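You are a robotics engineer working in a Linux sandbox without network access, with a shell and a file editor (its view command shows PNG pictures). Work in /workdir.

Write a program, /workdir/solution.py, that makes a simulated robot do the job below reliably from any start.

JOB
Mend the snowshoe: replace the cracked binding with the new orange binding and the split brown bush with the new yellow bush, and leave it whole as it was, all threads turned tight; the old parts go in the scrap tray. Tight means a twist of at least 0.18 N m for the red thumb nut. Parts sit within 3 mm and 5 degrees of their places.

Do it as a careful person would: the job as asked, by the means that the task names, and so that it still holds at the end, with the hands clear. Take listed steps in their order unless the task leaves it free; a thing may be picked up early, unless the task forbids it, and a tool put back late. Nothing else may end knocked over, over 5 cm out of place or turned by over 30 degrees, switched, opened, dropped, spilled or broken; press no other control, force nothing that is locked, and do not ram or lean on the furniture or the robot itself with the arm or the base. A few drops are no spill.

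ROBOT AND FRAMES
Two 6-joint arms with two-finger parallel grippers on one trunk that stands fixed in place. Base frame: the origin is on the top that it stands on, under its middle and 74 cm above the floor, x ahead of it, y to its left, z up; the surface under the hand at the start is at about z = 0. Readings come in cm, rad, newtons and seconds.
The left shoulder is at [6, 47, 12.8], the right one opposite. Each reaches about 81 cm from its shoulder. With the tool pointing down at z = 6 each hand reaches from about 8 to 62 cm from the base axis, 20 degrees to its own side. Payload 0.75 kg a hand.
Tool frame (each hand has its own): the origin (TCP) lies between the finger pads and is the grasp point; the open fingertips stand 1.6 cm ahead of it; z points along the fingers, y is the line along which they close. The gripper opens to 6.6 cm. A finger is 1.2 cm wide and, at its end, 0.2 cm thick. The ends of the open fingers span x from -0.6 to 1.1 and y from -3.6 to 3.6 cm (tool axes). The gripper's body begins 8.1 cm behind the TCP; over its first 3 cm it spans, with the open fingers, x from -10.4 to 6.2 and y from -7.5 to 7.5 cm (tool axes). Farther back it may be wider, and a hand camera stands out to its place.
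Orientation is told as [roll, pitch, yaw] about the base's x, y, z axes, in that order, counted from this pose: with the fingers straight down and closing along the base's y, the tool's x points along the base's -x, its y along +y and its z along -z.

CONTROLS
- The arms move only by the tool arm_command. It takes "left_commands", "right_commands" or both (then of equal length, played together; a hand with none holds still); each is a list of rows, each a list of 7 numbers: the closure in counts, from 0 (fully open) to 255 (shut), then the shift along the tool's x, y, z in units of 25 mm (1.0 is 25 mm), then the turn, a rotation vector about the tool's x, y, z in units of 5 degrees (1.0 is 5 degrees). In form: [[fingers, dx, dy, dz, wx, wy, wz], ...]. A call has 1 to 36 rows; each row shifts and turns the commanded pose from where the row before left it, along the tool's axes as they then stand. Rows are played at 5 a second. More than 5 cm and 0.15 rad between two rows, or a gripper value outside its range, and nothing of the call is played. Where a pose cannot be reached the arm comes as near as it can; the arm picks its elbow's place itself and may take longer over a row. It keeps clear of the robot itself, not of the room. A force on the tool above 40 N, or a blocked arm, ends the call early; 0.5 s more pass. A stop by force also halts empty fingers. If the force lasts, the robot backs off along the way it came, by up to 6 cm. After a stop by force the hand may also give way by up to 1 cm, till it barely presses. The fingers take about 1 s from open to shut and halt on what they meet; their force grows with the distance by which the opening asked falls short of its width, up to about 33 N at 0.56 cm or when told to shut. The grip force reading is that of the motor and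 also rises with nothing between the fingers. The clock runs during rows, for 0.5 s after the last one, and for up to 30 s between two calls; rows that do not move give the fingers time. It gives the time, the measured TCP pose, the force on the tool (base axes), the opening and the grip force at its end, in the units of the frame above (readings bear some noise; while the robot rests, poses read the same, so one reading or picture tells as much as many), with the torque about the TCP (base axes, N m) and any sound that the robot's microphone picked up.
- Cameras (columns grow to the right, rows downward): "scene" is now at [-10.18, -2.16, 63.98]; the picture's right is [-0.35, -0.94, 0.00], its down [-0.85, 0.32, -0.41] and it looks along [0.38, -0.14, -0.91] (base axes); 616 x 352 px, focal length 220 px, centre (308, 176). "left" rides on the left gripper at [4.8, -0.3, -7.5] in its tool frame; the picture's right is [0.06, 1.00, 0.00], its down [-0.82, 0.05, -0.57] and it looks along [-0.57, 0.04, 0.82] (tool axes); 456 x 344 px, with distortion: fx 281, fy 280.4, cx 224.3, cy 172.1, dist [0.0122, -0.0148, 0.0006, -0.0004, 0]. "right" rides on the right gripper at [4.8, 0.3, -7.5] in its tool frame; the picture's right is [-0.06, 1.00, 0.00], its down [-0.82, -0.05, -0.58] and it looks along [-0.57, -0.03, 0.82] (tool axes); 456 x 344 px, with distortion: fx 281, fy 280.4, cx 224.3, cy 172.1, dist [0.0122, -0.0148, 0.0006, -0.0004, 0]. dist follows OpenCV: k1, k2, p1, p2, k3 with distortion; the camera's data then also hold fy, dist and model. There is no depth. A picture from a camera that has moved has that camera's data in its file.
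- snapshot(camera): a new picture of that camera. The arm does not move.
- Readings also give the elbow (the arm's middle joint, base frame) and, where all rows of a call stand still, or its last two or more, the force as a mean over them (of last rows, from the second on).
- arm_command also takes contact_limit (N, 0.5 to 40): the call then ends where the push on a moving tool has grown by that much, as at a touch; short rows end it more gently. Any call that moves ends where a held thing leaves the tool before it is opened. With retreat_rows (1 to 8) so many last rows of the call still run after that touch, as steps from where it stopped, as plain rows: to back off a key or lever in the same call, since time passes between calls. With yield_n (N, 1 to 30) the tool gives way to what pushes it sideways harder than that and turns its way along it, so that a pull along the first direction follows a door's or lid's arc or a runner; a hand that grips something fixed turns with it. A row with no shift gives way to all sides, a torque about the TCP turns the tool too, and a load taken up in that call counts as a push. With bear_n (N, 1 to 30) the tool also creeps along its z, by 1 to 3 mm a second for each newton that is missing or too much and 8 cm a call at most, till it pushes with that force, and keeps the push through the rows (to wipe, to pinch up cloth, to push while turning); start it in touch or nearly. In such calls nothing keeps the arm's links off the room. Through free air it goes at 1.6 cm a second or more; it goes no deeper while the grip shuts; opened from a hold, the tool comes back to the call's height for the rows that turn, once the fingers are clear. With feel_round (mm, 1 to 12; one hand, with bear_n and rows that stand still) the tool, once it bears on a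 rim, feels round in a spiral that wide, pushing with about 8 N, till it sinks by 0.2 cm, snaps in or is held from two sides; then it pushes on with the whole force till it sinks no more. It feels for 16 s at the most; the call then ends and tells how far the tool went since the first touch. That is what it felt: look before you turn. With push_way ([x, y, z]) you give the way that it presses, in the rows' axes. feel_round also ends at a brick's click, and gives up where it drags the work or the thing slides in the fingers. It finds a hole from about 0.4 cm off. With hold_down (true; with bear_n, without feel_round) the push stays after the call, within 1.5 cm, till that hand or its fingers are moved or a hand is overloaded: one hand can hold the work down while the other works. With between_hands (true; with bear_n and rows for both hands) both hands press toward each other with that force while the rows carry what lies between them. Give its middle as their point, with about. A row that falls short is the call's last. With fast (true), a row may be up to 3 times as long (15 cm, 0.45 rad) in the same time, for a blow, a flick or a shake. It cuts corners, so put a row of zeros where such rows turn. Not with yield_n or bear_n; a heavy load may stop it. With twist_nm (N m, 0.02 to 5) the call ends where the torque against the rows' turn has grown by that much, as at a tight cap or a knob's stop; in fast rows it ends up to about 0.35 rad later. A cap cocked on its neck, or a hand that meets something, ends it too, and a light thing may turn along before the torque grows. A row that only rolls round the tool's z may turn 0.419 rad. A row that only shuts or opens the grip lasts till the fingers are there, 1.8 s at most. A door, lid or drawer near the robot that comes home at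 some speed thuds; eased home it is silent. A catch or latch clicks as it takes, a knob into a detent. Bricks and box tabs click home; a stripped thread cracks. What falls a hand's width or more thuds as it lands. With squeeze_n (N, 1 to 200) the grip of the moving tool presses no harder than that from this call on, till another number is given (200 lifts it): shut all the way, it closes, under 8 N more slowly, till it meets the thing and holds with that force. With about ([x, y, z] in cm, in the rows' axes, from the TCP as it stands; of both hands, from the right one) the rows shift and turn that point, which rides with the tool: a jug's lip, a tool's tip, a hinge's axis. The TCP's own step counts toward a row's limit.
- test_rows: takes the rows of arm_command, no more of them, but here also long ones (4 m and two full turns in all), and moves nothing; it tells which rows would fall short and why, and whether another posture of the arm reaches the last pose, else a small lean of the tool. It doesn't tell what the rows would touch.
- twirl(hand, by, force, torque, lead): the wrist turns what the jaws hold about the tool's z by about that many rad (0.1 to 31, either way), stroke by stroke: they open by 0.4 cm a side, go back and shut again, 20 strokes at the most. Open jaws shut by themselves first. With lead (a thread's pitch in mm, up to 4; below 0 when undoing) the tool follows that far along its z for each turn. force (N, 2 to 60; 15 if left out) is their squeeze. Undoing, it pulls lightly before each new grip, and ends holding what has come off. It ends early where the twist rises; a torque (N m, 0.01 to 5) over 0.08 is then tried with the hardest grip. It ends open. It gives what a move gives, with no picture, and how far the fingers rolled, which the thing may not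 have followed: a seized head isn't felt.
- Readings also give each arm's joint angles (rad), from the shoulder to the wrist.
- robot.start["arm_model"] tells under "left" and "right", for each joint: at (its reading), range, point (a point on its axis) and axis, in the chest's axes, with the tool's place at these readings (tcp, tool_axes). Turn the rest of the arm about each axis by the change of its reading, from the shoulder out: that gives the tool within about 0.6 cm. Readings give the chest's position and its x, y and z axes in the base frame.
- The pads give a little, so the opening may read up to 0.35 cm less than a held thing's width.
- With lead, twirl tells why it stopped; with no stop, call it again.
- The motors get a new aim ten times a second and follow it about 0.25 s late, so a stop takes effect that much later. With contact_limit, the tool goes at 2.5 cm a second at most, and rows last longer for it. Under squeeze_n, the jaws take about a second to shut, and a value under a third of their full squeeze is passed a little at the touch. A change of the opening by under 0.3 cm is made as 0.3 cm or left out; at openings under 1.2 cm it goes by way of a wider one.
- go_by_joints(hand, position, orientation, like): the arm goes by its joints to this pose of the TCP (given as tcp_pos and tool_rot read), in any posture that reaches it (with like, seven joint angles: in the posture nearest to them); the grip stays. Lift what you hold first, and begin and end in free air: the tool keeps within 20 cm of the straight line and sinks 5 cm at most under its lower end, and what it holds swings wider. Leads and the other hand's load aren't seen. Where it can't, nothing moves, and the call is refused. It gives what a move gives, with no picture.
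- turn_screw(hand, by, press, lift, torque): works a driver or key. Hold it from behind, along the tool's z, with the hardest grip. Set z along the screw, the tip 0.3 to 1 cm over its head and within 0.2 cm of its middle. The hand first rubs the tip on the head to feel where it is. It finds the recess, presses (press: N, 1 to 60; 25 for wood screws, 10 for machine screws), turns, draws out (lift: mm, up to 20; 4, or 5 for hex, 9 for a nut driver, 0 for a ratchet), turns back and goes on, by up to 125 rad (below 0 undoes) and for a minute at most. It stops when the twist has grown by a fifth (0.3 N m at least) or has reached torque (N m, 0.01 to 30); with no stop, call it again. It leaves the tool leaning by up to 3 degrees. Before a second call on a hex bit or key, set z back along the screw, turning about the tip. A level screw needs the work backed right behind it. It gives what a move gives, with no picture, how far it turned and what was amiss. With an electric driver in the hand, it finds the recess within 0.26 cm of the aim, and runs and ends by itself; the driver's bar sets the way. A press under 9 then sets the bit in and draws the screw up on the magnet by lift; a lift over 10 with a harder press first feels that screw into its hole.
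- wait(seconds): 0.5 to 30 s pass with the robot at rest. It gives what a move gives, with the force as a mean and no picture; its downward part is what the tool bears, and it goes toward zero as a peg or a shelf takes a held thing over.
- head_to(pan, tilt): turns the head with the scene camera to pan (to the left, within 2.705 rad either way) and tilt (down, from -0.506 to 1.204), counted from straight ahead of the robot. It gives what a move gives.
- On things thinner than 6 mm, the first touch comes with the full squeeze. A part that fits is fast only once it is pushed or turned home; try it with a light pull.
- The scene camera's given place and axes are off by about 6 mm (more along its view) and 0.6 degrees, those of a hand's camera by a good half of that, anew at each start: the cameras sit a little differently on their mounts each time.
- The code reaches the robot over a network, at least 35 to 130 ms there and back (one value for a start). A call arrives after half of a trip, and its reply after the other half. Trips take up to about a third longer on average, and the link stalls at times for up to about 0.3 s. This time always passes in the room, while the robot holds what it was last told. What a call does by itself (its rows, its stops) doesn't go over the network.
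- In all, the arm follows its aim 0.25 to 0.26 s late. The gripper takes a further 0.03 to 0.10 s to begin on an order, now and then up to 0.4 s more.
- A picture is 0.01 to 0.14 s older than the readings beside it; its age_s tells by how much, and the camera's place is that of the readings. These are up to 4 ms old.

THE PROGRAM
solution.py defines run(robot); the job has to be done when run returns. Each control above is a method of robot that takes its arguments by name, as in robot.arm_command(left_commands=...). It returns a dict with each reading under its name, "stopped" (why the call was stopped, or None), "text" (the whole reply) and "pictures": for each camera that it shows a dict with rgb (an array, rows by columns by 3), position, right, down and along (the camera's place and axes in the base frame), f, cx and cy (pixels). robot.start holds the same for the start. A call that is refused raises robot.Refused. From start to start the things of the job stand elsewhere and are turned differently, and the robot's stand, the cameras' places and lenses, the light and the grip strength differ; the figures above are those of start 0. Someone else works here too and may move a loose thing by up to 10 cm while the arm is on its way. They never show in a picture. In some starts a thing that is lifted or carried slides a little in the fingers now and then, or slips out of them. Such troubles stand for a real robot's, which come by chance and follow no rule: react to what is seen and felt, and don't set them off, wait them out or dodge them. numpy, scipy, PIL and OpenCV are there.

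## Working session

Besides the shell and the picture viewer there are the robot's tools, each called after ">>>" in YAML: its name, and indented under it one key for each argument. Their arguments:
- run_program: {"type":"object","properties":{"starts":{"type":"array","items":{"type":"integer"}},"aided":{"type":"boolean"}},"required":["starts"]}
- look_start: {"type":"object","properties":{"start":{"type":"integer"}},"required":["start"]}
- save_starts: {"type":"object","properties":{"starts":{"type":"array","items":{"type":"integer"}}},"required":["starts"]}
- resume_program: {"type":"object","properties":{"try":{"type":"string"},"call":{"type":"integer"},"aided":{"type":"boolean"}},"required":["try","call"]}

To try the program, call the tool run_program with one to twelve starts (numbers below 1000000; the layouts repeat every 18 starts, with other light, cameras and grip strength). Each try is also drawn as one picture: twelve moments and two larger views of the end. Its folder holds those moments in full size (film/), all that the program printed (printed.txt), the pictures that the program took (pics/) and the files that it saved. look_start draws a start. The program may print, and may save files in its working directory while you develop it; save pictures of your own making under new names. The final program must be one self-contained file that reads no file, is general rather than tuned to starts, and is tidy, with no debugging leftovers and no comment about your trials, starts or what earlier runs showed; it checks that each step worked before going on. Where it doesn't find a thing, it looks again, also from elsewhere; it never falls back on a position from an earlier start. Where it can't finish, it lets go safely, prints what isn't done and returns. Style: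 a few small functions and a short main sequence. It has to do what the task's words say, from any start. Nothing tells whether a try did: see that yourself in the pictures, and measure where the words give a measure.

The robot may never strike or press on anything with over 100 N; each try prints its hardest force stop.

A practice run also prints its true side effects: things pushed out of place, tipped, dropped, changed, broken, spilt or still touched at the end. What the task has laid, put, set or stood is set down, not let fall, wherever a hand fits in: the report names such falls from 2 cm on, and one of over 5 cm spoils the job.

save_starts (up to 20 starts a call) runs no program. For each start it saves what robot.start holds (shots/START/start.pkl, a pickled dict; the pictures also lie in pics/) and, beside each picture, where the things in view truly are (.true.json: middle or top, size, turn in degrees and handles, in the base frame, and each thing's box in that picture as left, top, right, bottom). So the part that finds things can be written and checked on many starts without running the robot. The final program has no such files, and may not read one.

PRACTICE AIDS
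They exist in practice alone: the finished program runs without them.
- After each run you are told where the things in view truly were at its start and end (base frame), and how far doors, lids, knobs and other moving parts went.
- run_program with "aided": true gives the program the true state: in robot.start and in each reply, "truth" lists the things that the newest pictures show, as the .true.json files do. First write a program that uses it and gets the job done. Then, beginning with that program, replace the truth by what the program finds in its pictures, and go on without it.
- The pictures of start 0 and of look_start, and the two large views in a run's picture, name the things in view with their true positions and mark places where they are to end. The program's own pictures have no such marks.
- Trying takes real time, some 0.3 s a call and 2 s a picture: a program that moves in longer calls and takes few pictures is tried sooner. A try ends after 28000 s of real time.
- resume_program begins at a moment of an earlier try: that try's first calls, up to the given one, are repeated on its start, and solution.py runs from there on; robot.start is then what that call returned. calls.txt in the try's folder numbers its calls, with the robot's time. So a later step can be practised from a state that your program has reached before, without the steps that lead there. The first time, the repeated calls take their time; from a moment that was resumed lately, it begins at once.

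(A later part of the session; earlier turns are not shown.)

```bash
cd /workdir && sed -n 1,420p solution.py
```

```text
"""Mends the snowshoe: nuts and bushes off, old parts into the scrap tray, new parts on, nuts tight.

Things are found by fitting their outlines to camera pictures. The same fits, on the snowshoe,
first tell where the hands truly are. The left hand pins the snowshoe and serves the tray; the
right hand does the fitting. Lengths are in cm and angles in rad.
"""
import contextlib
import itertools

import cv2
import numpy as np
from scipy.spatial.transform import Rotation as Rot

# ---------------------------------------------------------------- the arms

DOWN = np.diag([-1., 1, -1])
LINK_TO_TOOL = np.array([[0., 0, 1], [0, 1, 0], [-1, 0, 0]])
UP = np.array([0., 0, 1])
STRETCHED = .3              # the least bend of an elbow


def turn(vector):
    return Rot.from_rotvec(vector).as_matrix()


def turn_of(matrix):
    return Rot.from_matrix(matrix).as_rotvec()


def facing(yaw, pitch=0.):
    return turn(UP * yaw) @ turn([0, pitch, 0]) @ DOWN


def placed(pose):
    """Axes and origin of poses [x, y, z, tilt about x, tilt about y, yaw]."""
    return turn(pose[..., 3:] * [1, 1, 0]) @ turn(pose[..., 3:] * UP), pose[..., :3]


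def pose_of(rot, origin):
    tilt = np.cross(UP, rot[:, 2])
    tilt *= np.arccos(np.clip(rot[2, 2], -1, 1)) / (np.linalg.norm(tilt) + 1e-9)
    return np.r_[origin, tilt + UP * turn_of(turn(-tilt) @ rot)]


class Arm:
    """One arm: q are its joints as read, offset what these readings are off by, aim the joints as commanded."""

    def __init__(self, robot, side):
        self.robot, self.side = robot, side
        model = robot.start['arm_model'][side]
        chain = np.array([model['point'][i] for i in (1, 3, 5)] + [model['tcp']])
        self.shoulder = chain[0] + np.round(robot.start['chest position'], 1)
        self.links = np.linalg.norm(np.diff(chain, axis=0), axis=1)
        self.offset, self.mount = np.zeros(6), np.zeros(6)
        self.closure, self.load, self.grasp, self.other = 0, None, None, None
        self.read(robot.start)
        self.aim = self.ik(self.fk(self.q)[0] + .45 * UP, DOWN)

    def fk(self, q):
        upper = Rot.from_euler('ZY', q[..., :2]).as_matrix()
        fore = upper @ turn(q[..., 2:3] * [0, 1, 0])
        hand = fore @ Rot.from_euler('XYX', q[..., 3:]).as_matrix()
        pos = self.shoulder + sum(l * r[..., 0] for l, r in zip(self.links, (upper, fore, hand)))
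        return pos, hand @ LINK_TO_TOOL

    def ik(self, pos, rot):
        a, b, c = self.links
        x, y, z = pos - c * rot[:, 2] - self.shoulder
        bend = np.arccos(np.clip((x * x + y * y + z * z - a * a - b * b) / (2 * a * b), -1, 1))
        lift = -np.arctan2(z, np.hypot(x, y)) - np.arctan2(b * np.sin(bend), a + b * np.cos(bend))
        fore = Rot.from_euler('ZY', [np.arctan2(y, x), lift + bend]).as_matrix()
        wrist = Rot.from_matrix(fore.T @ rot @ LINK_TO_TOOL.T).as_euler('XYX')
        return np.r_[np.arctan2(y, x), lift, bend, wrist]

    def read(self, reply):
        self.reply = reply
        rot = Rot.from_euler('xyz', reply[self.side + '_tool_rot']).as_matrix() @ DOWN
        self.q = self.ik(np.array(reply[self.side + '_tcp_pos']), rot)
        self.gap = reply[self.side + '_finger_gap']

    @property
    def pose(self):
        return self.fk(self.q + self.offset)

    def joints(self, pos, rot):
        """Readings that put the tool at a pose; beyond its reach the tool leans outward."""
        pos = np.array(pos, float)
        across = np.cross(pos - self.shoulder, UP)
        for lean in np.arange(0, .8, .004):
            q = self.ik(pos, turn(across * lean / np.linalg.norm(across)) @ rot) - self.offset
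            if min(q[2], q[2] + self.offset[2]) > STRETCHED:
                break
        q[5] = (q[5] + np.pi) % (2 * np.pi) - np.pi
        return q

    def lead(self, q, way):
        """How far the command has to run ahead of joints that go a way, against their friction and their load."""
        fore = self.links[1] * np.cos(q[1] + q[2]) / 40
        whole = fore + self.links[0] * np.cos(q[1]) / 40
        return (way * np.array([2, 17 * whole, 11 * fore, 2.5, 4, 3]) - [0, 15 * whole, 3 * fore, 0, 0, 0]) / 1000

    def send(self, rows, **options):
        for i in range(0, len(rows), 36):
            batch = [[self.closure, *map(float, row)] for row in rows[i:i + 36]]
            reply = self.robot.arm_command(**{self.side + '_commands': batch}, **options)
            stopped = reply['stopped'] or 'now the measured' in reply['text']
            self.read(reply)
            self.other.read(reply)
            if stopped:
                self.other.aim = self.other.q.copy()
            if stopped or self.side + ' hand out of reach' in reply['text']:
                self.aim = self.q.copy()
                return False
        return True

    def play(self, aims, rest=1, **options):
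        pos, rot = self.fk(np.array([self.aim, *aims]))
        back = rot[:-1].transpose(0, 2, 1)
        shifts = np.einsum('nij,nj->ni', back, np.diff(pos, axis=0)) / 2.5
        turns = np.degrees(turn_of(back @ rot[1:])) / 5
        self.aim = aims[-1].copy()
        return self.send([*np.round(np.c_[shifts, turns], 7), *np.zeros((rest, 6))], **options)

    def line(self, goal, step):
        ends = self.fk(np.array([self.q, goal]) + self.offset)[0] - self.shoulder
        polar = np.c_[np.hypot(*ends.T[:2]), np.arctan2(ends[:, 1], ends[:, 0]), ends[:, 2]]
        length = np.linalg.norm(np.diff(polar, axis=0) * [1, polar[:, 0].max(), 1])
        d = goal - self.q
        swing = abs(d[5] - d[0]) + abs(d[3]) + abs(d[1] + d[2] + d[4])
        path = [self.q]
        for f in np.linspace(0, 1, int(max(length / step, swing / .125)) + 2)[1:]:
            r, angle, z = polar[0] + f * (polar[1] - polar[0])
            pos = self.shoulder + [r * np.cos(angle), r * np.sin(angle), z]
            path.append(self.joints(pos, self.fk(self.q + f * d + self.offset)[1]))

    def follow(self, path, rest=2, free=True, **options):
        """Leads the joints along a path. In free air, where they end also tells where the command truly stands."""
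        way, aims = np.zeros(6), []
        moving = np.ptp(path, axis=0) > 5e-4
        for before, after in zip(path, path[1:]):
            way = np.where(moving & (abs(after - before) > 5e-5), np.sign(after - before), way)
            aims += [np.where(way, q + self.lead(q, way), self.aim) for q in ([after] if aims else [before, after])]
        done = self.play(aims, rest, **options)
        if done and free:
            self.aim += .6 * abs(way) * (self.q - path[-1])
        return done

    def move(self, pos, rot, step=3., **options):
        """Goes to a pose. A stretched arm's friction reads as a stopping force, so it goes on while it gains ground."""
        while True:
            to_go = np.linalg.norm(self.pose[0] - pos)
            done = self.follow(self.line(self.joints(pos, rot), step), **options)
            if done or self.q[2] > 2 * STRETCHED or np.linalg.norm(self.pose[0] - pos) > to_go - .2:
                return done

    def settle(self, pos, rot, step=.4, **options):
        """Moves to a pose, and again where it lands a little off it."""
        for _ in range(3):
            self.move(pos, rot, step, **options)
            if self.is_at(pos) or self.pose[0][2] > pos[2] + .8:
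                break

    def is_at(self, pos):
        return np.linalg.norm((self.pose[0] - pos) / [.12, .12, .25]) < 1

    def press(self, depth):
        """Aims under what the hand rests on; it pushes with some 20 N for each cm."""
        pos, rot = self.pose
        self.move(pos - depth * UP, rot, .4, free=False, rest=0)

    def relax(self):
        """Takes the strain off the joints, so that the hand neither presses nor creeps."""
        self.play([self.q + self.lead(self.q, 0)], 0)

    def roll(self, to, pace=.41, rest=1, **options):
        n = int(abs(to - self.aim[5]) / pace) + 1
        return self.play(np.linspace(self.aim, np.r_[self.aim[:5], to], n + 1)[1:], rest, **options)

    def jaws(self, closure, squeeze=200):
        self.closure = closure
        self.send(np.zeros((1, 6)), squeeze_n=squeeze)

    def hold(self, thing):
        (pos, rot), (axes, origin) = self.pose, placed(thing.pose)
        self.load, self.grasp = thing, (rot.T @ axes, (origin - pos) @ rot)

    def load_pose(self):
        pos, rot = self.pose
        return pose_of(rot @ self.grasp[0], pos + rot @ self.grasp[1])

    def hand_for(self, pose):
        """The hand's pose that brings the held thing to a pose."""
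        axes, origin = placed(pose)
        rot = axes @ self.grasp[0].T
        return origin - rot @ self.grasp[1], rot


# ---------------------------------------------------------------- shapes
# A shape is a list of (silhouette, colour). A silhouette takes the eye's place and gives
# outline points with their directions, the thing lying to the left. Lengths are in cm.


def mirrored(half):
    """Closes the right half of an outline."""
    half = np.array(half, float)
    return np.r_[half, half[::-1] * np.r_[-1, np.ones(half.shape[1] - 1)]]


def circle(radius, n=31):
    angles = np.arange(n) * 2 * np.pi / n
    return radius * np.c_[np.cos(angles), np.sin(angles)]


def spread(corners, gap, margin=0., closed=True):
    """Points along a polygon's sides, each with the direction of its side."""
    points, ways = [], []
    for a, b in zip(corners, np.roll(corners, -1, axis=0) if closed else corners[1:]):
        length = np.linalg.norm(b - a)
        n = max(round((length - 2 * margin) / gap), 1)
        along = margin + (np.arange(n) + .5) / n * (length - 2 * margin)
        points += [a + (b - a) * s / length for s in along]
        ways += [(b - a) / length] * n
    return np.array(points), np.array(ways)


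def prism(corners, low, high, gap=.4, margin=0., closed=True):
    """An upright prism: the foot of the walls that face the eye, the rim of the others."""
    points, ways = spread(np.array(corners, float), gap, margin, closed)

    def silhouette(eye):
        to_eye = eye[:2] - points
        faces_eye = to_eye[:, 0] * ways[:, 1] > to_eye[:, 1] * ways[:, 0]
        return np.c_[points, np.where(faces_eye, low, high)], np.c_[ways, 0 * faces_eye]
    return silhouette


def tube(corners, radius):
    points, ways = spread(corners, .5, .8)
    points, ways = np.r_[points, points], np.r_[ways, -ways]

    def silhouette(eye):
        out = np.cross(ways, eye - points)
        return points + radius * out / np.linalg.norm(out, axis=1, keepdims=True), ways
    return silhouette


def ledge(a, b, low, high):
    return prism([a, b], low, high, .25, closed=False)


def ring(radius, low, high, bore, colour):
    return [(prism(circle(radius), low, high), colour), (prism(circle(bore, 14)[::-1], high, high), 'light')]


FINGER = np.array([[-1.574, 1.782, 2], [-.884, .022, -1.671], [.072, -.044, -1.52], [1.266, .272, 2]])
SHOE = [(tube(mirrored([[1.79, -16.82, 4.28], [5.2, -14.01, 2.67], [7.79, -8.56, .85], [8.81, -1.49, .81],
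                        [8.59, 10.47, .8], [5.8, 21.47, .77], [2.2, 25.97, .77]]), .742), 'blue'),
        *[(ledge([x, 3.98], [x + 4, 3.98], .91, 1.24), 'grey') for x in (-7.4, 3.4)],
        *[(ledge([x, -8.55], [x - 3.2, -8.55], .64, 1.3), 'grey') for x in (-3.4, 6.6)]]
SOLE = prism(mirrored([[1.3, -6.5], [2.79, -4.9], [2.89, -1.38], [7.11, -1.38], [7.11, 1.38], [2.9, 1.38],
                       [2.76, 11.5], [1.3, 13.5]]), 0, .5, .3, .2)
HEEL_CUP = prism(mirrored([[2.72, 10.6], [2.38, 12.73], [.93, 13.56]]), 3.48, 3.48, .35, .25, closed=False)
BUCKLE = prism(mirrored([[1.08, 4.36], [1.08, 6.04]]), 5.15, 5.42, .2, .2)
TRAY = [(prism(mirrored([[12.5, -9.5], [13.5, -8.5], [13.5, 8.5], [12.5, 9.5]]), 0, 3.5, 1.), 'grey')]
NUT = ring(1.27, .37, 1.5, .31, 'red')
BUSH_WALL = [(prism(circle(1.1, 60)[19:42], 0, 0, closed=False), 'shaded yellow')]

# ---------------------------------------------------------------- seeing

WOOD = np.array([1, .78, .48])


def balanced(rgb):
    """Takes the colour cast out of a picture, going by the wood in it."""
    pixels = rgb[::4, ::4].reshape(-1, 3)
    pixels = pixels[(pixels[:, 0] > 70) & (pixels[:, 0] < 250)]
    hues = pixels / pixels[:, :1]
    hues = hues[(abs(hues - WOOD) < [1, .15, .22]).all(1)]
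    return rgb * np.float32(WOOD / np.median(hues, axis=0)) if len(hues) > 200 else rgb


def tint(rgb, colour):
    """How strongly pixels have the colour; a thing stands out from its ground by 1 or more."""
    light = rgb.max(-1) + 10
    r, g, b = np.moveaxis(rgb, -1, 0) / light
    shade, glare = np.log(265 / light), np.clip((rgb[..., 0] - 240) / 10, 0, 1)
    return np.maximum(0, {'blue': lambda: (b - r - .05) / .2,
                          'red': lambda: (r - 2 * g + b - .1) / .2,
                          'yellow': lambda: (2 * g - r - b - .1) / .15,
                          'shaded yellow': lambda: (g - b - .25) / .15,
                          'orange': lambda: (2 * r - 3 * g + b - .05 - 15 / light) / .2 + 1.2 * glare,
                          'brown': lambda: shade / .3 * (r - b > .2) * (g - b < .42) * (r - g < .45),
                          'grey': lambda: (.72 - abs(r - b + .07)) / .15,
                          'pale grey': lambda: np.minimum(.72 - abs(r - b + .07), .6) / .15 + (2 - shade) / .3,
                          'light': lambda: (2 - shade) / .25,
                          'wood': lambda: (r - b - .08) / .12}[colour]())


class Thing:
    """grip is where the TCP goes to hold it, width the jaws' opening then, squeeze what it bears without squashing."""

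    def __init__(self, name, shape, pose=(0, 0, 0, 0, 0, 0), grip=(0, 0, 2), width=0., squeeze=200):
        self.name, self.shape, self.pose = name, shape, np.array(pose, float)
        self.grip, self.width, self.squeeze = np.array(grip, float), width, squeeze
        self.plan = shape[0][0](UP * 1e3)[0][:, :2]
        self.round = np.ptp(self.plan) < 3

    def at(self, *point):
        rot, origin = placed(self.pose)
        return origin + rot @ point

    def middle(self):
        return self.at(*self.plan.mean(0), 0)

    def footprint(self):
        return self.plan @ turn(UP * self.pose[5])[:2, :2].T + self.pose[:2]

    def outlines(self, view):
        rot, origin = placed(self.pose)
        eye = (view.frame()[1] - origin) @ rot
        return [(*silhouette(eye), colour) for silhouette, colour in self.shape]


class View:
    """A picture. A hand's camera is placed by the arm's present calibration."""

    def __init__(self, picture, arm=None):
        self.picture, self.arm = picture, arm
        self.rgb = balanced(cv2.GaussianBlur(picture['rgb'].astype(np.float32), (0, 0), .6))
        self.axes = Rot.from_matrix(np.transpose([picture[k] for k in ('right', 'down', 'along')])).as_matrix()
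        self.eye = np.array(picture['position'], float)
        self.free = np.pad(np.ones(np.subtract(self.rgb.shape[:2], 8), np.float32), 4)
        if arm:
            self.q = arm.q.copy()
            pos, rot = arm.fk(self.q)
            self.axes, self.eye = rot.T @ self.axes, (self.eye - pos) @ rot
            self.mask_fingers()

    def mask_fingers(self):
        pos, rot = self.arm.pose
        for side in (1, -1):
            corners = self.project((FINGER + [0, self.arm.gap / 2, 0]) * [1, side, 1], pose_of(rot @ DOWN, pos))
            corners[[0, 3]] += 20 * (corners[[0, 3]] - corners[[1, 2]])
            cv2.fillPoly(self.free, [np.int32(corners)], 0)
            cv2.polylines(self.free, [np.int32(corners)], False, 0, 5)

    def frame(self):
        if not self.arm:
            return self.axes, self.eye
        pos, rot = self.arm.fk(self.q + self.arm.offset)
        return rot @ turn(self.arm.mount[3:]) @ self.axes, pos + rot @ (self.eye + self.arm.mount[:3])

    def project(self, points, pose):
        """Pixels of points that are given in the frame of a pose, or of each of many poses."""
        (axes, eye), (rot, origin), lens = self.frame(), placed(pose), self.picture
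        seen = points @ (rot.swapaxes(-1, -2) @ axes) + ((origin - eye) @ axes)[..., None, :]
        x, y = (np.clip(seen[..., i] / np.maximum(seen[..., 2], 1), -1.6, 1.6) for i in (0, 1))
        k1, k2, p1, p2, _ = lens.get('dist', np.zeros(5))
        r2 = x * x + y * y
        bend = 1 + r2 * (k1 + r2 * k2) + 2 * (p1 * y + p2 * x)
        return np.stack([(x * bend + p2 * r2) * lens['f'] + lens['cx'],
                         (y * bend + p1 * r2) * lens.get('fy', lens['f']) + lens['cy']], -1)

    def normals(self, points, ways, pose):
        """Pixels of outline points, the outward direction at each, and the pixels to a cm there."""
        pixels = self.project(points, pose)
        along = (self.project(points + .02 * ways, pose) - pixels) / .02
        scale = np.linalg.norm(along, axis=-1, keepdims=True) + 1e-6
        return pixels, along[..., ::-1] * [-1, 1] / scale, scale


def sample(image, pixels):
    return cv2.remap(image, pixels.astype(np.float32), None, cv2.INTER_LINEAR)


def search(thing, view, reach, swing):
    """Moves the thing, by up to reach and swing, to where its colour stands out along most of its outline."""
    points, ways, colour = thing.outlines(view)[0]
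    points, ways = (part[::len(part) // 70 + 1] for part in (points, ways))
    mine = tint(view.rgb, colour)
    inside, outside = mine * view.free, mine + 9 * (1 - view.free)
    rng = np.random.default_rng(0)
    span = np.array([reach, reach, 0, 0, 0, swing])
    poses = thing.pose + span * rng.uniform(-1, 1, (int(np.clip(reach ** 2 * (20 + 40 * swing), 600, 20000)), 6))
    for step in (1.5, .8, .4, .2, .1):
        pixels, out, scale = view.normals(points, ways, poses)
        lead = sample(inside, pixels - .45 * scale * out) - sample(outside, pixels + .6 * scale * out)
        score = np.clip(lead, 0, 1).mean(1)
        best = poses[np.argsort(-score)[:30]]
        jitter = np.minimum(span, step * np.array([1, 1, 0, 0, 0, .12])) * rng.normal(size=(600, 6))
        poses = np.r_[best, np.repeat(best, 20, axis=0) + jitter]
    thing.pose = best[0]
    return score.max()


def trace(view, pose, points, ways, colour, reach):
    """For each outline point: whether an edge of the colour lies within reach pixels, where, and its normal."""
    pixels, out, _ = view.normals(points, ways, pose)
    steps = np.arange(-reach - 3, reach + 3.1, .5)
    lines = pixels[:, None] + out[:, None] * steps[:, None]
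    rgb, free = sample(view.rgb, lines), sample(view.free, lines)[:, 6:-6]
    mine = tint(rgb, colour)
    fits = np.clip(np.minimum(mine[:, :-12] - mine[:, 12:], 3 * (mine[:, 4:-8] - mine[:, 8:-4])), 0, 1) * free
    if colour in ('blue', 'grey'):
        fits *= tint(rgb[:, 12:], 'wood') > 1
    slope = np.linalg.norm(rgb[:, 7:-5] - rgb[:, 5:-7], axis=2)
    rows, best = np.arange(len(points)), (fits * slope)[:, 1:-1].argmax(1) + 1
    before, peak, after = (slope[rows, best + i] for i in (-1, 0, 1))
    good = (fits[rows, best] > .5) & (peak >= np.maximum(before, after)) & (peak > 6)
    shift = steps[best + 6] + .25 * (after - before) / np.maximum(2 * peak - before - after, 1e-3)
    return good, pixels + out * shift[:, None], out


def edges(thing, view, reach):
    """The thing's outline points that have an edge near them, those edges, and their normals."""
    parts = [(part[0], *trace(view, thing.pose, *part, reach)) for part in thing.outlines(view)]
    points, good, pixels, out = map(np.concatenate, zip(*parts))
    return points[good], pixels[good], out[good]
```

```bash
cd /workdir; df -h /workdir | tail -1
```

```text
/dev/vda        252G  6.8G   75G   9% /
```

>>> run_program:
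  starts: [352,353,354,355,356,357,358,359,360,361,362,363]

```text
start 352: the program ran to its end; ended at 1148 s after 642 calls; force stops 0; side effects: none; picture: runs/078_start352/film.png
truly, at the start (base frame, cm): orange binding middle [23.2, -31.9, 2.7], turned -169.0 degrees; yellow bush middle [42.8, 0.5, 3.1], turned -90.0 degrees; new yellow bush middle [16.4, -11.8, 0.6], turned -88.0 degrees; red thumb nut middle [42.8, 0.5, 4.4], turned -90.0 degrees; red thumb nut middle [31.2, 0.5, 4.4], turned -90.0 degrees; cracked binding middle [37.0, 4.0, 4.7], turned -90.0 degrees; split brown bush middle [31.2, 0.5, 3.1], turned -90.0 degrees; scrap tray top [35.6, 43.1, 0.4], turned -94.0 degrees; blue snowshoe middle [37.0, 5.1, 2.5], turned -90.0 degrees; scrap tray middle [35.6, 43.1, 1.8], turned -94.0 degrees; snowshoe leaflet middle [65.7, 0.4, 13.3], turned -100.0 degrees
truly, at the end (base frame, cm): orange binding middle [36.6, 3.8, 4.7], turned -90.0 degrees; yellow bush middle [42.4, 0.1, 3.1], turned -111.0 degrees; new yellow bush middle [30.8, 0.3, 3.1], turned -111.0 degrees; red thumb nut middle [42.4, 0.2, 4.4], turned 155.0 degrees; red thumb nut middle [30.8, 0.2, 4.4], turned 146.0 degrees; cracked binding middle [35.9, 43.1, 3.1], turned 177.0 degrees; split brown bush middle [41.0, 36.9, 1.0], turned 177.0 degrees; scrap tray top [35.7, 43.1, 0.4], turned -94.0 degrees; scrap tray middle [35.7, 43.1, 1.8], turned -94.0 degrees
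The snowshoe is mended.

start 353: the program ran to its end; ended at 1118 s after 633 calls; force stops 0; side effects: none; picture: runs/078_start353/film.png
truly, at the start (base frame, cm): orange binding middle [52.1, -43.8, 2.7], turned 5.0 degrees; yellow bush middle [42.8, -14.5, 3.1], turned -90.0 degrees; new yellow bush middle [21.3, -20.2, 0.6], turned 171.0 degrees; red thumb nut middle [42.8, -14.5, 4.4], turned -90.0 degrees; red thumb nut middle [31.2, -14.5, 4.4], turned -90.0 degrees; cracked binding middle [37.0, -11.0, 4.7], turned -90.0 degrees; split brown bush middle [31.2, -14.5, 3.1], turned -90.0 degrees; scrap tray top [37.4, 26.4, 0.4], turned -87.0 degrees; blue snowshoe middle [37.0, -9.9, 2.5], turned -90.0 degrees; scrap tray middle [37.4, 26.4, 1.8], turned -87.0 degrees; snowshoe leaflet middle [66.3, -4.8, 13.3], turned -87.0 degrees
truly, at the end (base frame, cm): orange binding middle [37.4, -11.5, 4.7], turned -90.0 degrees; red thumb nut middle [43.2, -15.1, 4.4], turned 158.0 degrees; red thumb nut middle [31.6, -15.1, 4.4], turned 161.0 degrees; cracked binding middle [37.4, 26.4, 3.1], turned -177.0 degrees; split brown bush middle [43.2, 20.7, 1.0], turned 173.0 degrees; scrap tray top [37.4, 26.4, 0.4], turned -87.0 degrees; scrap tray middle [37.4, 26.4, 1.8], turned -87.0 degrees; blue snowshoe middle [37.4, -10.5, 2.5], turned -90.0 degrees
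The snowshoe is mended.

start 354: the program ran to its end; ended at 1098 s after 644 calls; force stops 0; side effects: none; picture: runs/078_start354/film.png
truly, at the start (base frame, cm): orange binding middle [57.1, -48.0, 2.7], turned 61.0 degrees; yellow bush middle [42.8, -14.5, 3.1], turned -90.0 degrees; new yellow bush middle [23.5, -12.6, 0.6], turned 52.0 degrees; red thumb nut middle [42.8, -14.5, 4.4], turned -90.0 degrees; red thumb nut middle [31.2, -14.5, 4.4], turned -90.0 degrees; cracked binding middle [37.0, -11.0, 4.7], turned -90.0 degrees; split brown bush middle [31.2, -14.5, 3.1], turned -90.0 degrees; scrap tray top [34.5, 27.8, 0.4], turned -87.0 degrees; blue snowshoe middle [37.0, -9.9, 2.5], turned -90.0 degrees; scrap tray middle [34.5, 27.8, 1.8], turned -87.0 degrees; snowshoe leaflet middle [68.0, 1.9, 13.3], turned -91.0 degrees
truly, at the end (base frame, cm): orange binding middle [38.7, -11.3, 4.7], turned -86.0 degrees; red thumb nut middle [44.8, -14.4, 4.4], turned 161.0 degrees; red thumb nut middle [33.2, -15.2, 4.4], turned 156.0 degrees; cracked binding middle [34.5, 27.8, 3.1], turned -177.0 degrees; split brown bush middle [40.2, 22.0, 1.0], turned -177.0 degrees; scrap tray top [34.5, 27.8, 0.4], turned -87.0 degrees; scrap tray middle [34.5, 27.8, 1.8], turned -87.0 degrees; blue snowshoe middle [38.7, -10.2, 2.5], turned -86.0 degrees
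The snowshoe is mended.

start 355: the program ran to its end; ended at 1090 s after 618 calls; force stops 0; side effects: none; picture: runs/078_start355/film.png
truly, at the start (base frame, cm): orange binding middle [54.0, -44.9, 2.7], turned 4.0 degrees; yellow bush middle [42.8, -14.5, 3.1], turned -90.0 degrees; new yellow bush middle [18.3, -35.0, 0.6], turned 121.0 degrees; red thumb nut middle [42.8, -14.5, 4.4], turned -90.0 degrees; red thumb nut middle [31.2, -14.5, 4.4], turned -90.0 degrees; cracked binding middle [37.0, -11.0, 4.7], turned -90.0 degrees; split brown bush middle [31.2, -14.5, 3.1], turned -90.0 degrees; scrap tray top [42.2, 29.0, 0.4], turned -71.0 degrees; blue snowshoe middle [37.0, -9.9, 2.5], turned -90.0 degrees; scrap tray middle [42.2, 29.0, 1.8], turned -71.0 degrees; snowshoe leaflet middle [68.7, -10.3, 13.3], turned -88.0 degrees
truly, at the end (base frame, cm): orange binding middle [36.5, -11.7, 4.7], turned -92.0 degrees; red thumb nut middle [42.3, -15.4, 4.4], turned 167.0 degrees; red thumb nut middle [30.7, -15.0, 4.4], turned 140.0 degrees; cracked binding middle [42.6, 29.2, 3.1], turned -162.0 degrees; split brown bush middle [49.7, 25.2, 1.0], turned -161.0 degrees; scrap tray top [42.2, 29.0, 0.4], turned -71.0 degrees; scrap tray middle [42.2, 29.0, 1.8], turned -71.0 degrees; blue snowshoe middle [36.6, -10.6, 2.5], turned -92.0 degrees
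The snowshoe is mended.

start 356: the program ran to its end; ended at 1133 s after 652 calls; force stops 0; side effects: none; picture: runs/078_start356/film.png
truly, at the start (base frame, cm): orange binding middle [25.6, -32.2, 2.7], turned -5.0 degrees; new yellow bush middle [19.4, -2.8, 0.6], turned 76.0 degrees; red thumb nut middle [42.8, 0.5, 4.4], turned -90.0 degrees; red thumb nut middle [31.2, 0.5, 4.4], turned -90.0 degrees; cracked binding middle [37.0, 4.0, 4.7], turned -90.0 degrees; split brown bush middle [31.2, 0.5, 3.1], turned -90.0 degrees; scrap tray top [39.3, 44.1, 0.4], turned -102.0 degrees; blue snowshoe middle [37.0, 5.1, 2.5], turned -90.0 degrees; snowshoe leaflet middle [62.4, 6.0, 13.3], turned -92.0 degrees; scrap tray middle [39.3, 44.1, 1.8], turned -102.0 degrees
truly, at the end (base frame, cm): orange binding middle [36.6, 4.0, 4.7], turned -90.0 degrees; yellow bush middle [42.5, 0.5, 3.1], turned -109.0 degrees; new yellow bush middle [30.8, 0.5, 3.1], turned 76.0 degrees; red thumb nut middle [42.4, 0.5, 4.4], turned 160.0 degrees; red thumb nut middle [30.8, 0.5, 4.4], turned 136.0 degrees; cracked binding middle [39.3, 44.1, 3.1], turned 168.0 degrees; split brown bush middle [43.0, 37.1, 1.0], turned 178.0 degrees; scrap tray top [39.4, 44.1, 0.4], turned -102.0 degrees; scrap tray middle [39.4, 44.1, 1.8], turned -102.0 degrees
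The snowshoe is mended.

start 357: the program ran to its end; ended at 1115 s after 638 calls; force stops 0; side effects: none; picture: runs/078_start357/film.png
truly, at the start (base frame, cm): orange binding middle [35.1, -42.3, 2.7], turned 159.0 degrees; yellow bush middle [42.8, -9.5, 3.1], turned -90.0 degrees; new yellow bush middle [14.5, -18.9, 0.6], turned -56.0 degrees; red thumb nut middle [42.8, -9.5, 4.4], turned -90.0 degrees; red thumb nut middle [31.2, -9.5, 4.4], turned -90.0 degrees; cracked binding middle [37.0, -6.0, 4.7], turned -90.0 degrees; split brown bush middle [31.2, -9.5, 3.1], turned -90.0 degrees; scrap tray top [31.6, 29.8, 0.4], turned -90.0 degrees; blue snowshoe middle [37.0, -4.9, 2.5], turned -90.0 degrees; scrap tray middle [31.6, 29.8, 1.8], turned -90.0 degrees; snowshoe leaflet middle [60.9, -10.6, 13.3], turned -90.0 degrees
truly, at the end (base frame, cm): orange binding middle [36.2, -6.6, 4.7], turned -93.0 degrees; red thumb nut middle [41.9, -10.4, 4.4], turned 163.0 degrees; red thumb nut middle [30.3, -9.8, 4.4], turned 153.0 degrees; cracked binding middle [31.7, 29.9, 3.1], turned -179.0 degrees; split brown bush middle [37.0, 23.8, 1.0], turned -180.0 degrees; scrap tray top [31.6, 29.8, 0.4], turned -90.0 degrees; scrap tray middle [31.6, 29.8, 1.8], turned -90.0 degrees
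The snowshoe is mended.

start 358: the program ran to its end; ended at 1164 s after 664 calls; force stops 0; side effects: none; picture: runs/078_start358/film.png
truly, at the start (base frame, cm): orange binding middle [34.2, -46.2, 2.7], turned 66.0 degrees; yellow bush middle [42.8, -14.5, 3.1], turned -90.0 degrees; new yellow bush middle [19.2, -35.4, 0.6], turned 154.0 degrees; red thumb nut middle [42.8, -14.5, 4.4], turned -90.0 degrees; red thumb nut middle [31.2, -14.5, 4.4], turned -90.0 degrees; cracked binding middle [37.0, -11.0, 4.7], turned -90.0 degrees; scrap tray top [24.5, 26.0, 0.4], turned -89.0 degrees; scrap tray middle [24.5, 26.0, 1.8], turned -89.0 degrees; blue snowshoe middle [37.0, -9.9, 2.5], turned -90.0 degrees
truly, at the end (base frame, cm): orange binding middle [37.6, -11.6, 4.7], turned -89.0 degrees; red thumb nut middle [43.4, -15.1, 4.4], turned 162.0 degrees; red thumb nut middle [31.8, -15.2, 4.4], turned 159.0 degrees; cracked binding middle [24.5, 25.9, 3.1], turned -179.0 degrees; split brown bush middle [30.2, 20.1, 1.0], turned -180.0 degrees; scrap tray top [24.5, 26.0, 0.4], turned -89.0 degrees; scrap tray middle [24.5, 26.0, 1.8], turned -89.0 degrees; blue snowshoe middle [37.5, -10.5, 2.5], turned -90.0 degrees
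Trying again: the jaws did not shut on the sound bush.
The snowshoe is mended.

start 359: the program ran to its end; ended at 1143 s after 645 calls; force stops 0; side effects: none; picture: runs/078_start359/film.png
truly, at the start (base frame, cm): orange binding middle [44.9, -52.5, 2.7], turned -83.0 degrees; yellow bush middle [37.8, -19.5, 3.1], turned -90.0 degrees; new yellow bush middle [10.8, -19.3, 0.6], turned -137.0 degrees; red thumb nut middle [37.8, -19.5, 4.4], turned -90.0 degrees; red thumb nut middle [26.2, -19.5, 4.4], turned -90.0 degrees; cracked binding middle [32.0, -16.0, 4.7], turned -90.0 degrees; split brown bush middle [26.2, -19.5, 3.1], turned -90.0 degrees; scrap tray top [35.6, 24.4, 0.4], turned -81.0 degrees; scrap tray middle [35.6, 24.4, 1.8], turned -81.0 degrees; blue snowshoe middle [32.0, -14.9, 2.5], turned -90.0 degrees
truly, at the end (base frame, cm): orange binding middle [32.2, -16.4, 4.7], turned -90.0 degrees; red thumb nut middle [37.9, -19.9, 4.4], turned 165.0 degrees; red thumb nut middle [26.3, -19.9, 4.4], turned 158.0 degrees; cracked binding middle [35.7, 24.5, 3.1], turned -171.0 degrees; split brown bush middle [42.2, 19.4, 1.0], turned -171.0 degrees; scrap tray top [35.6, 24.4, 0.4], turned -81.0 degrees; scrap tray middle [35.6, 24.4, 1.8], turned -81.0 degrees; blue snowshoe middle [32.1, -15.3, 2.5], turned -90.0 degrees
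Trying again: the cracked binding is not under the hand.
The snowshoe is mended.

start 360: the program ran to its end; ended at 1135 s after 670 calls; force stops 0; side effects: none; picture: runs/078_start360/film.png
truly, at the start (base frame, cm): orange binding middle [28.1, -45.4, 2.7], turned -144.0 degrees; yellow bush middle [42.8, -9.5, 3.1], turned -90.0 degrees; new yellow bush middle [20.3, -21.4, 0.6], turned -33.0 degrees; red thumb nut middle [42.8, -9.5, 4.4], turned -90.0 degrees; red thumb nut middle [31.2, -9.5, 4.4], turned -90.0 degrees; cracked binding middle [37.0, -6.0, 4.7], turned -90.0 degrees; split brown bush middle [31.2, -9.5, 3.1], turned -90.0 degrees; scrap tray top [46.1, 32.9, 0.4], turned -98.0 degrees; blue snowshoe middle [37.0, -4.9, 2.5], turned -90.0 degrees; snowshoe leaflet middle [63.0, -14.6, 13.3], turned -76.0 degrees; scrap tray middle [46.1, 32.9, 1.8], turned -98.0 degrees
truly, at the end (base frame, cm): orange binding middle [37.9, -6.3, 4.7], turned -89.0 degrees; red thumb nut middle [43.7, -9.8, 4.4], turned 166.0 degrees; red thumb nut middle [32.1, -9.9, 4.4], turned 155.0 degrees; cracked binding middle [46.5, 33.1, 3.1], turned 172.0 degrees; split brown bush middle [51.0, 26.1, 1.0], turned 172.0 degrees; scrap tray top [46.1, 32.9, 0.4], turned -98.0 degrees; scrap tray middle [46.1, 32.9, 1.8], turned -98.0 degrees
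Trying again: the nut is not under the hand.
The snowshoe is mended.

start 361: the program ran to its end; ended at 1107 s after 622 calls; force stops 0; side effects: none; picture: runs/078_start361/film.png
truly, at the start (base frame, cm): orange binding middle [35.9, -58.0, 2.7], turned 6.0 degrees; new yellow bush middle [46.2, -18.1, 0.6], turned -11.0 degrees; red thumb nut middle [37.8, -19.5, 4.4], turned -90.0 degrees; red thumb nut middle [26.2, -19.5, 4.4], turned -90.0 degrees; cracked binding middle [32.0, -16.0, 4.7], turned -90.0 degrees; scrap tray top [33.6, 22.8, 0.4], turned -100.0 degrees; scrap tray middle [33.6, 22.8, 1.8], turned -100.0 degrees; snowshoe leaflet middle [61.0, -19.0, 13.3], turned -94.0 degrees; blue snowshoe middle [32.0, -14.9, 2.5], turned -90.0 degrees
truly, at the end (base frame, cm): orange binding middle [32.1, -16.9, 4.7], turned -91.0 degrees; new yellow bush middle [26.1, -20.3, 3.1], turned 149.0 degrees; red thumb nut middle [37.7, -20.4, 4.4], turned 170.0 degrees; red thumb nut middle [26.1, -20.4, 4.4], turned 158.0 degrees; cracked binding middle [33.8, 22.8, 3.1], turned 170.0 degrees; split brown bush middle [38.0, 15.9, 1.0], turned 170.0 degrees; scrap tray top [33.7, 22.8, 0.4], turned -100.0 degrees; scrap tray middle [33.7, 22.8, 1.8], turned -100.0 degrees; blue snowshoe middle [32.0, -15.8, 2.5], turned -90.0 degrees; snowshoe leaflet middle [61.0, -19.0, 13.3], turned -94.0 degrees
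The snowshoe is mended.

start 362: the program ran to its end; ended at 1095 s after 646 calls; force stops 0; side effects: none; picture: runs/078_start362/film.png
truly, at the start (base frame, cm): orange binding middle [26.5, -58.2, 2.7], turned -52.0 degrees; new yellow bush middle [22.4, -24.6, 0.6], turned -171.0 degrees; red thumb nut middle [42.8, -19.5, 4.4], turned -90.0 degrees; red thumb nut middle [31.2, -19.5, 4.4], turned -90.0 degrees; cracked binding middle [37.0, -16.0, 4.7], turned -90.0 degrees; split brown bush middle [31.2, -19.5, 3.1], turned -90.0 degrees; scrap tray top [31.0, 22.2, 0.4], turned -83.0 degrees; scrap tray middle [31.0, 22.2, 1.8], turned -83.0 degrees; blue snowshoe middle [37.0, -14.9, 2.5], turned -90.0 degrees
truly, at the end (base frame, cm): orange binding middle [37.2, -16.7, 4.7], turned -90.0 degrees; red thumb nut middle [43.0, -20.3, 4.4], turned 166.0 degrees; red thumb nut middle [31.4, -20.3, 4.4], turned 154.0 degrees; cracked binding middle [31.0, 22.1, 3.1], turned -174.0 degrees; split brown bush middle [37.1, 16.9, 1.0], turned -163.0 degrees; scrap tray top [31.0, 22.2, 0.4], turned -83.0 degrees; scrap tray middle [31.0, 22.2, 1.8], turned -83.0 degrees; blue snowshoe middle [37.2, -15.7, 2.5], turned -90.0 degrees
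The snowshoe is mended.

start 363: the program ran to its end; ended at 1110 s after 635 calls; force stops 1, the hardest at 40 N; side effects: none; picture: runs/078_start363/film.png
truly, at the start (base frame, cm): orange binding middle [16.3, -28.3, 2.7], turned 68.0 degrees; yellow bush middle [37.8, 5.5, 3.1], turned -90.0 degrees; new yellow bush middle [44.9, -3.6, 0.6], turned 21.0 degrees; red thumb nut middle [37.8, 5.5, 4.4], turned -90.0 degrees; red thumb nut middle [26.2, 5.5, 4.4], turned -90.0 degrees; cracked binding middle [32.0, 9.0, 4.7], turned -90.0 degrees; scrap tray top [44.5, 47.5, 0.4], turned -92.0 degrees; blue snowshoe middle [32.0, 10.1, 2.5], turned -90.0 degrees; snowshoe leaflet middle [60.9, 3.9, 13.3], turned -92.0 degrees; scrap tray middle [44.5, 47.5, 1.8], turned -92.0 degrees
truly, at the end (base frame, cm): orange binding middle [31.9, 8.6, 4.7], turned -90.0 degrees; yellow bush middle [37.7, 5.2, 3.1], turned -114.0 degrees; new yellow bush middle [26.0, 5.0, 3.1], turned 159.0 degrees; red thumb nut middle [37.6, 5.2, 4.4], turned 161.0 degrees; red thumb nut middle [26.0, 5.0, 4.4], turned 139.0 degrees; cracked binding middle [44.6, 47.4, 3.1], turned 179.0 degrees; split brown bush middle [49.7, 41.2, 1.0], turned 178.0 degrees; scrap tray top [44.5, 47.5, 0.4], turned -92.0 degrees; scrap tray middle [44.5, 47.5, 1.8], turned -92.0 degrees; blue snowshoe middle [31.8, 9.8, 2.5], turned -89.0 degrees
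The snowshoe is mended.
```

```bash
cd /workdir; cat ends.py; python3 ends.py 078; ls runs/078_start363 runs/078_start363/film; grep -n -i "force\|stop" runs/078_start363/calls.txt | head; tail -3 runs/078_start363/calls.txt | cut -c1-300
```

```text
"""montage of the last side views of each run (the seat checks) -> tmp.png"""
import glob,sys,cv2,numpy as np
tiles=[]
for d in sorted(glob.glob(f'runs/{sys.argv[1]}*')):
    f=sorted(glob.glob(d+'/pics/*right.png'),key=lambda p:int(p.split('/')[-1].split('_')[0]))
    if not f: continue
    im=cv2.imread(f[-int(sys.argv[2]) if len(sys.argv)>2 else -1])[60:344,130:330].copy()
    cv2.putText(im,d.split('start')[1],(2,16),0,.6,(0,0,0),2);tiles.append(im)
tiles+=[0*tiles[0]]*(-len(tiles)%6)
m=np.vstack([np.hstack(tiles[i:i+6]) for i in range(0,len(tiles),6)])
cv2.imwrite('tmp.png',m);cv2.imwrite(f'ends_{sys.argv[1]}.png',m)
runs/078_start363:
calls.txt
film
film.png
pics
printed.txt
solution.py

runs/078_start363/film:
00_0s.png
01_38s.png
02_83s.png
03_128s.png
04_188s.png
05_265s.png
06_371s.png
07_521s.png
08_719s.png
09_850s.png
10_994s.png
11_1110s.png
633 1107.8 s arm_command
634 1108.8 s arm_command
635 1110.2 s arm_command
```

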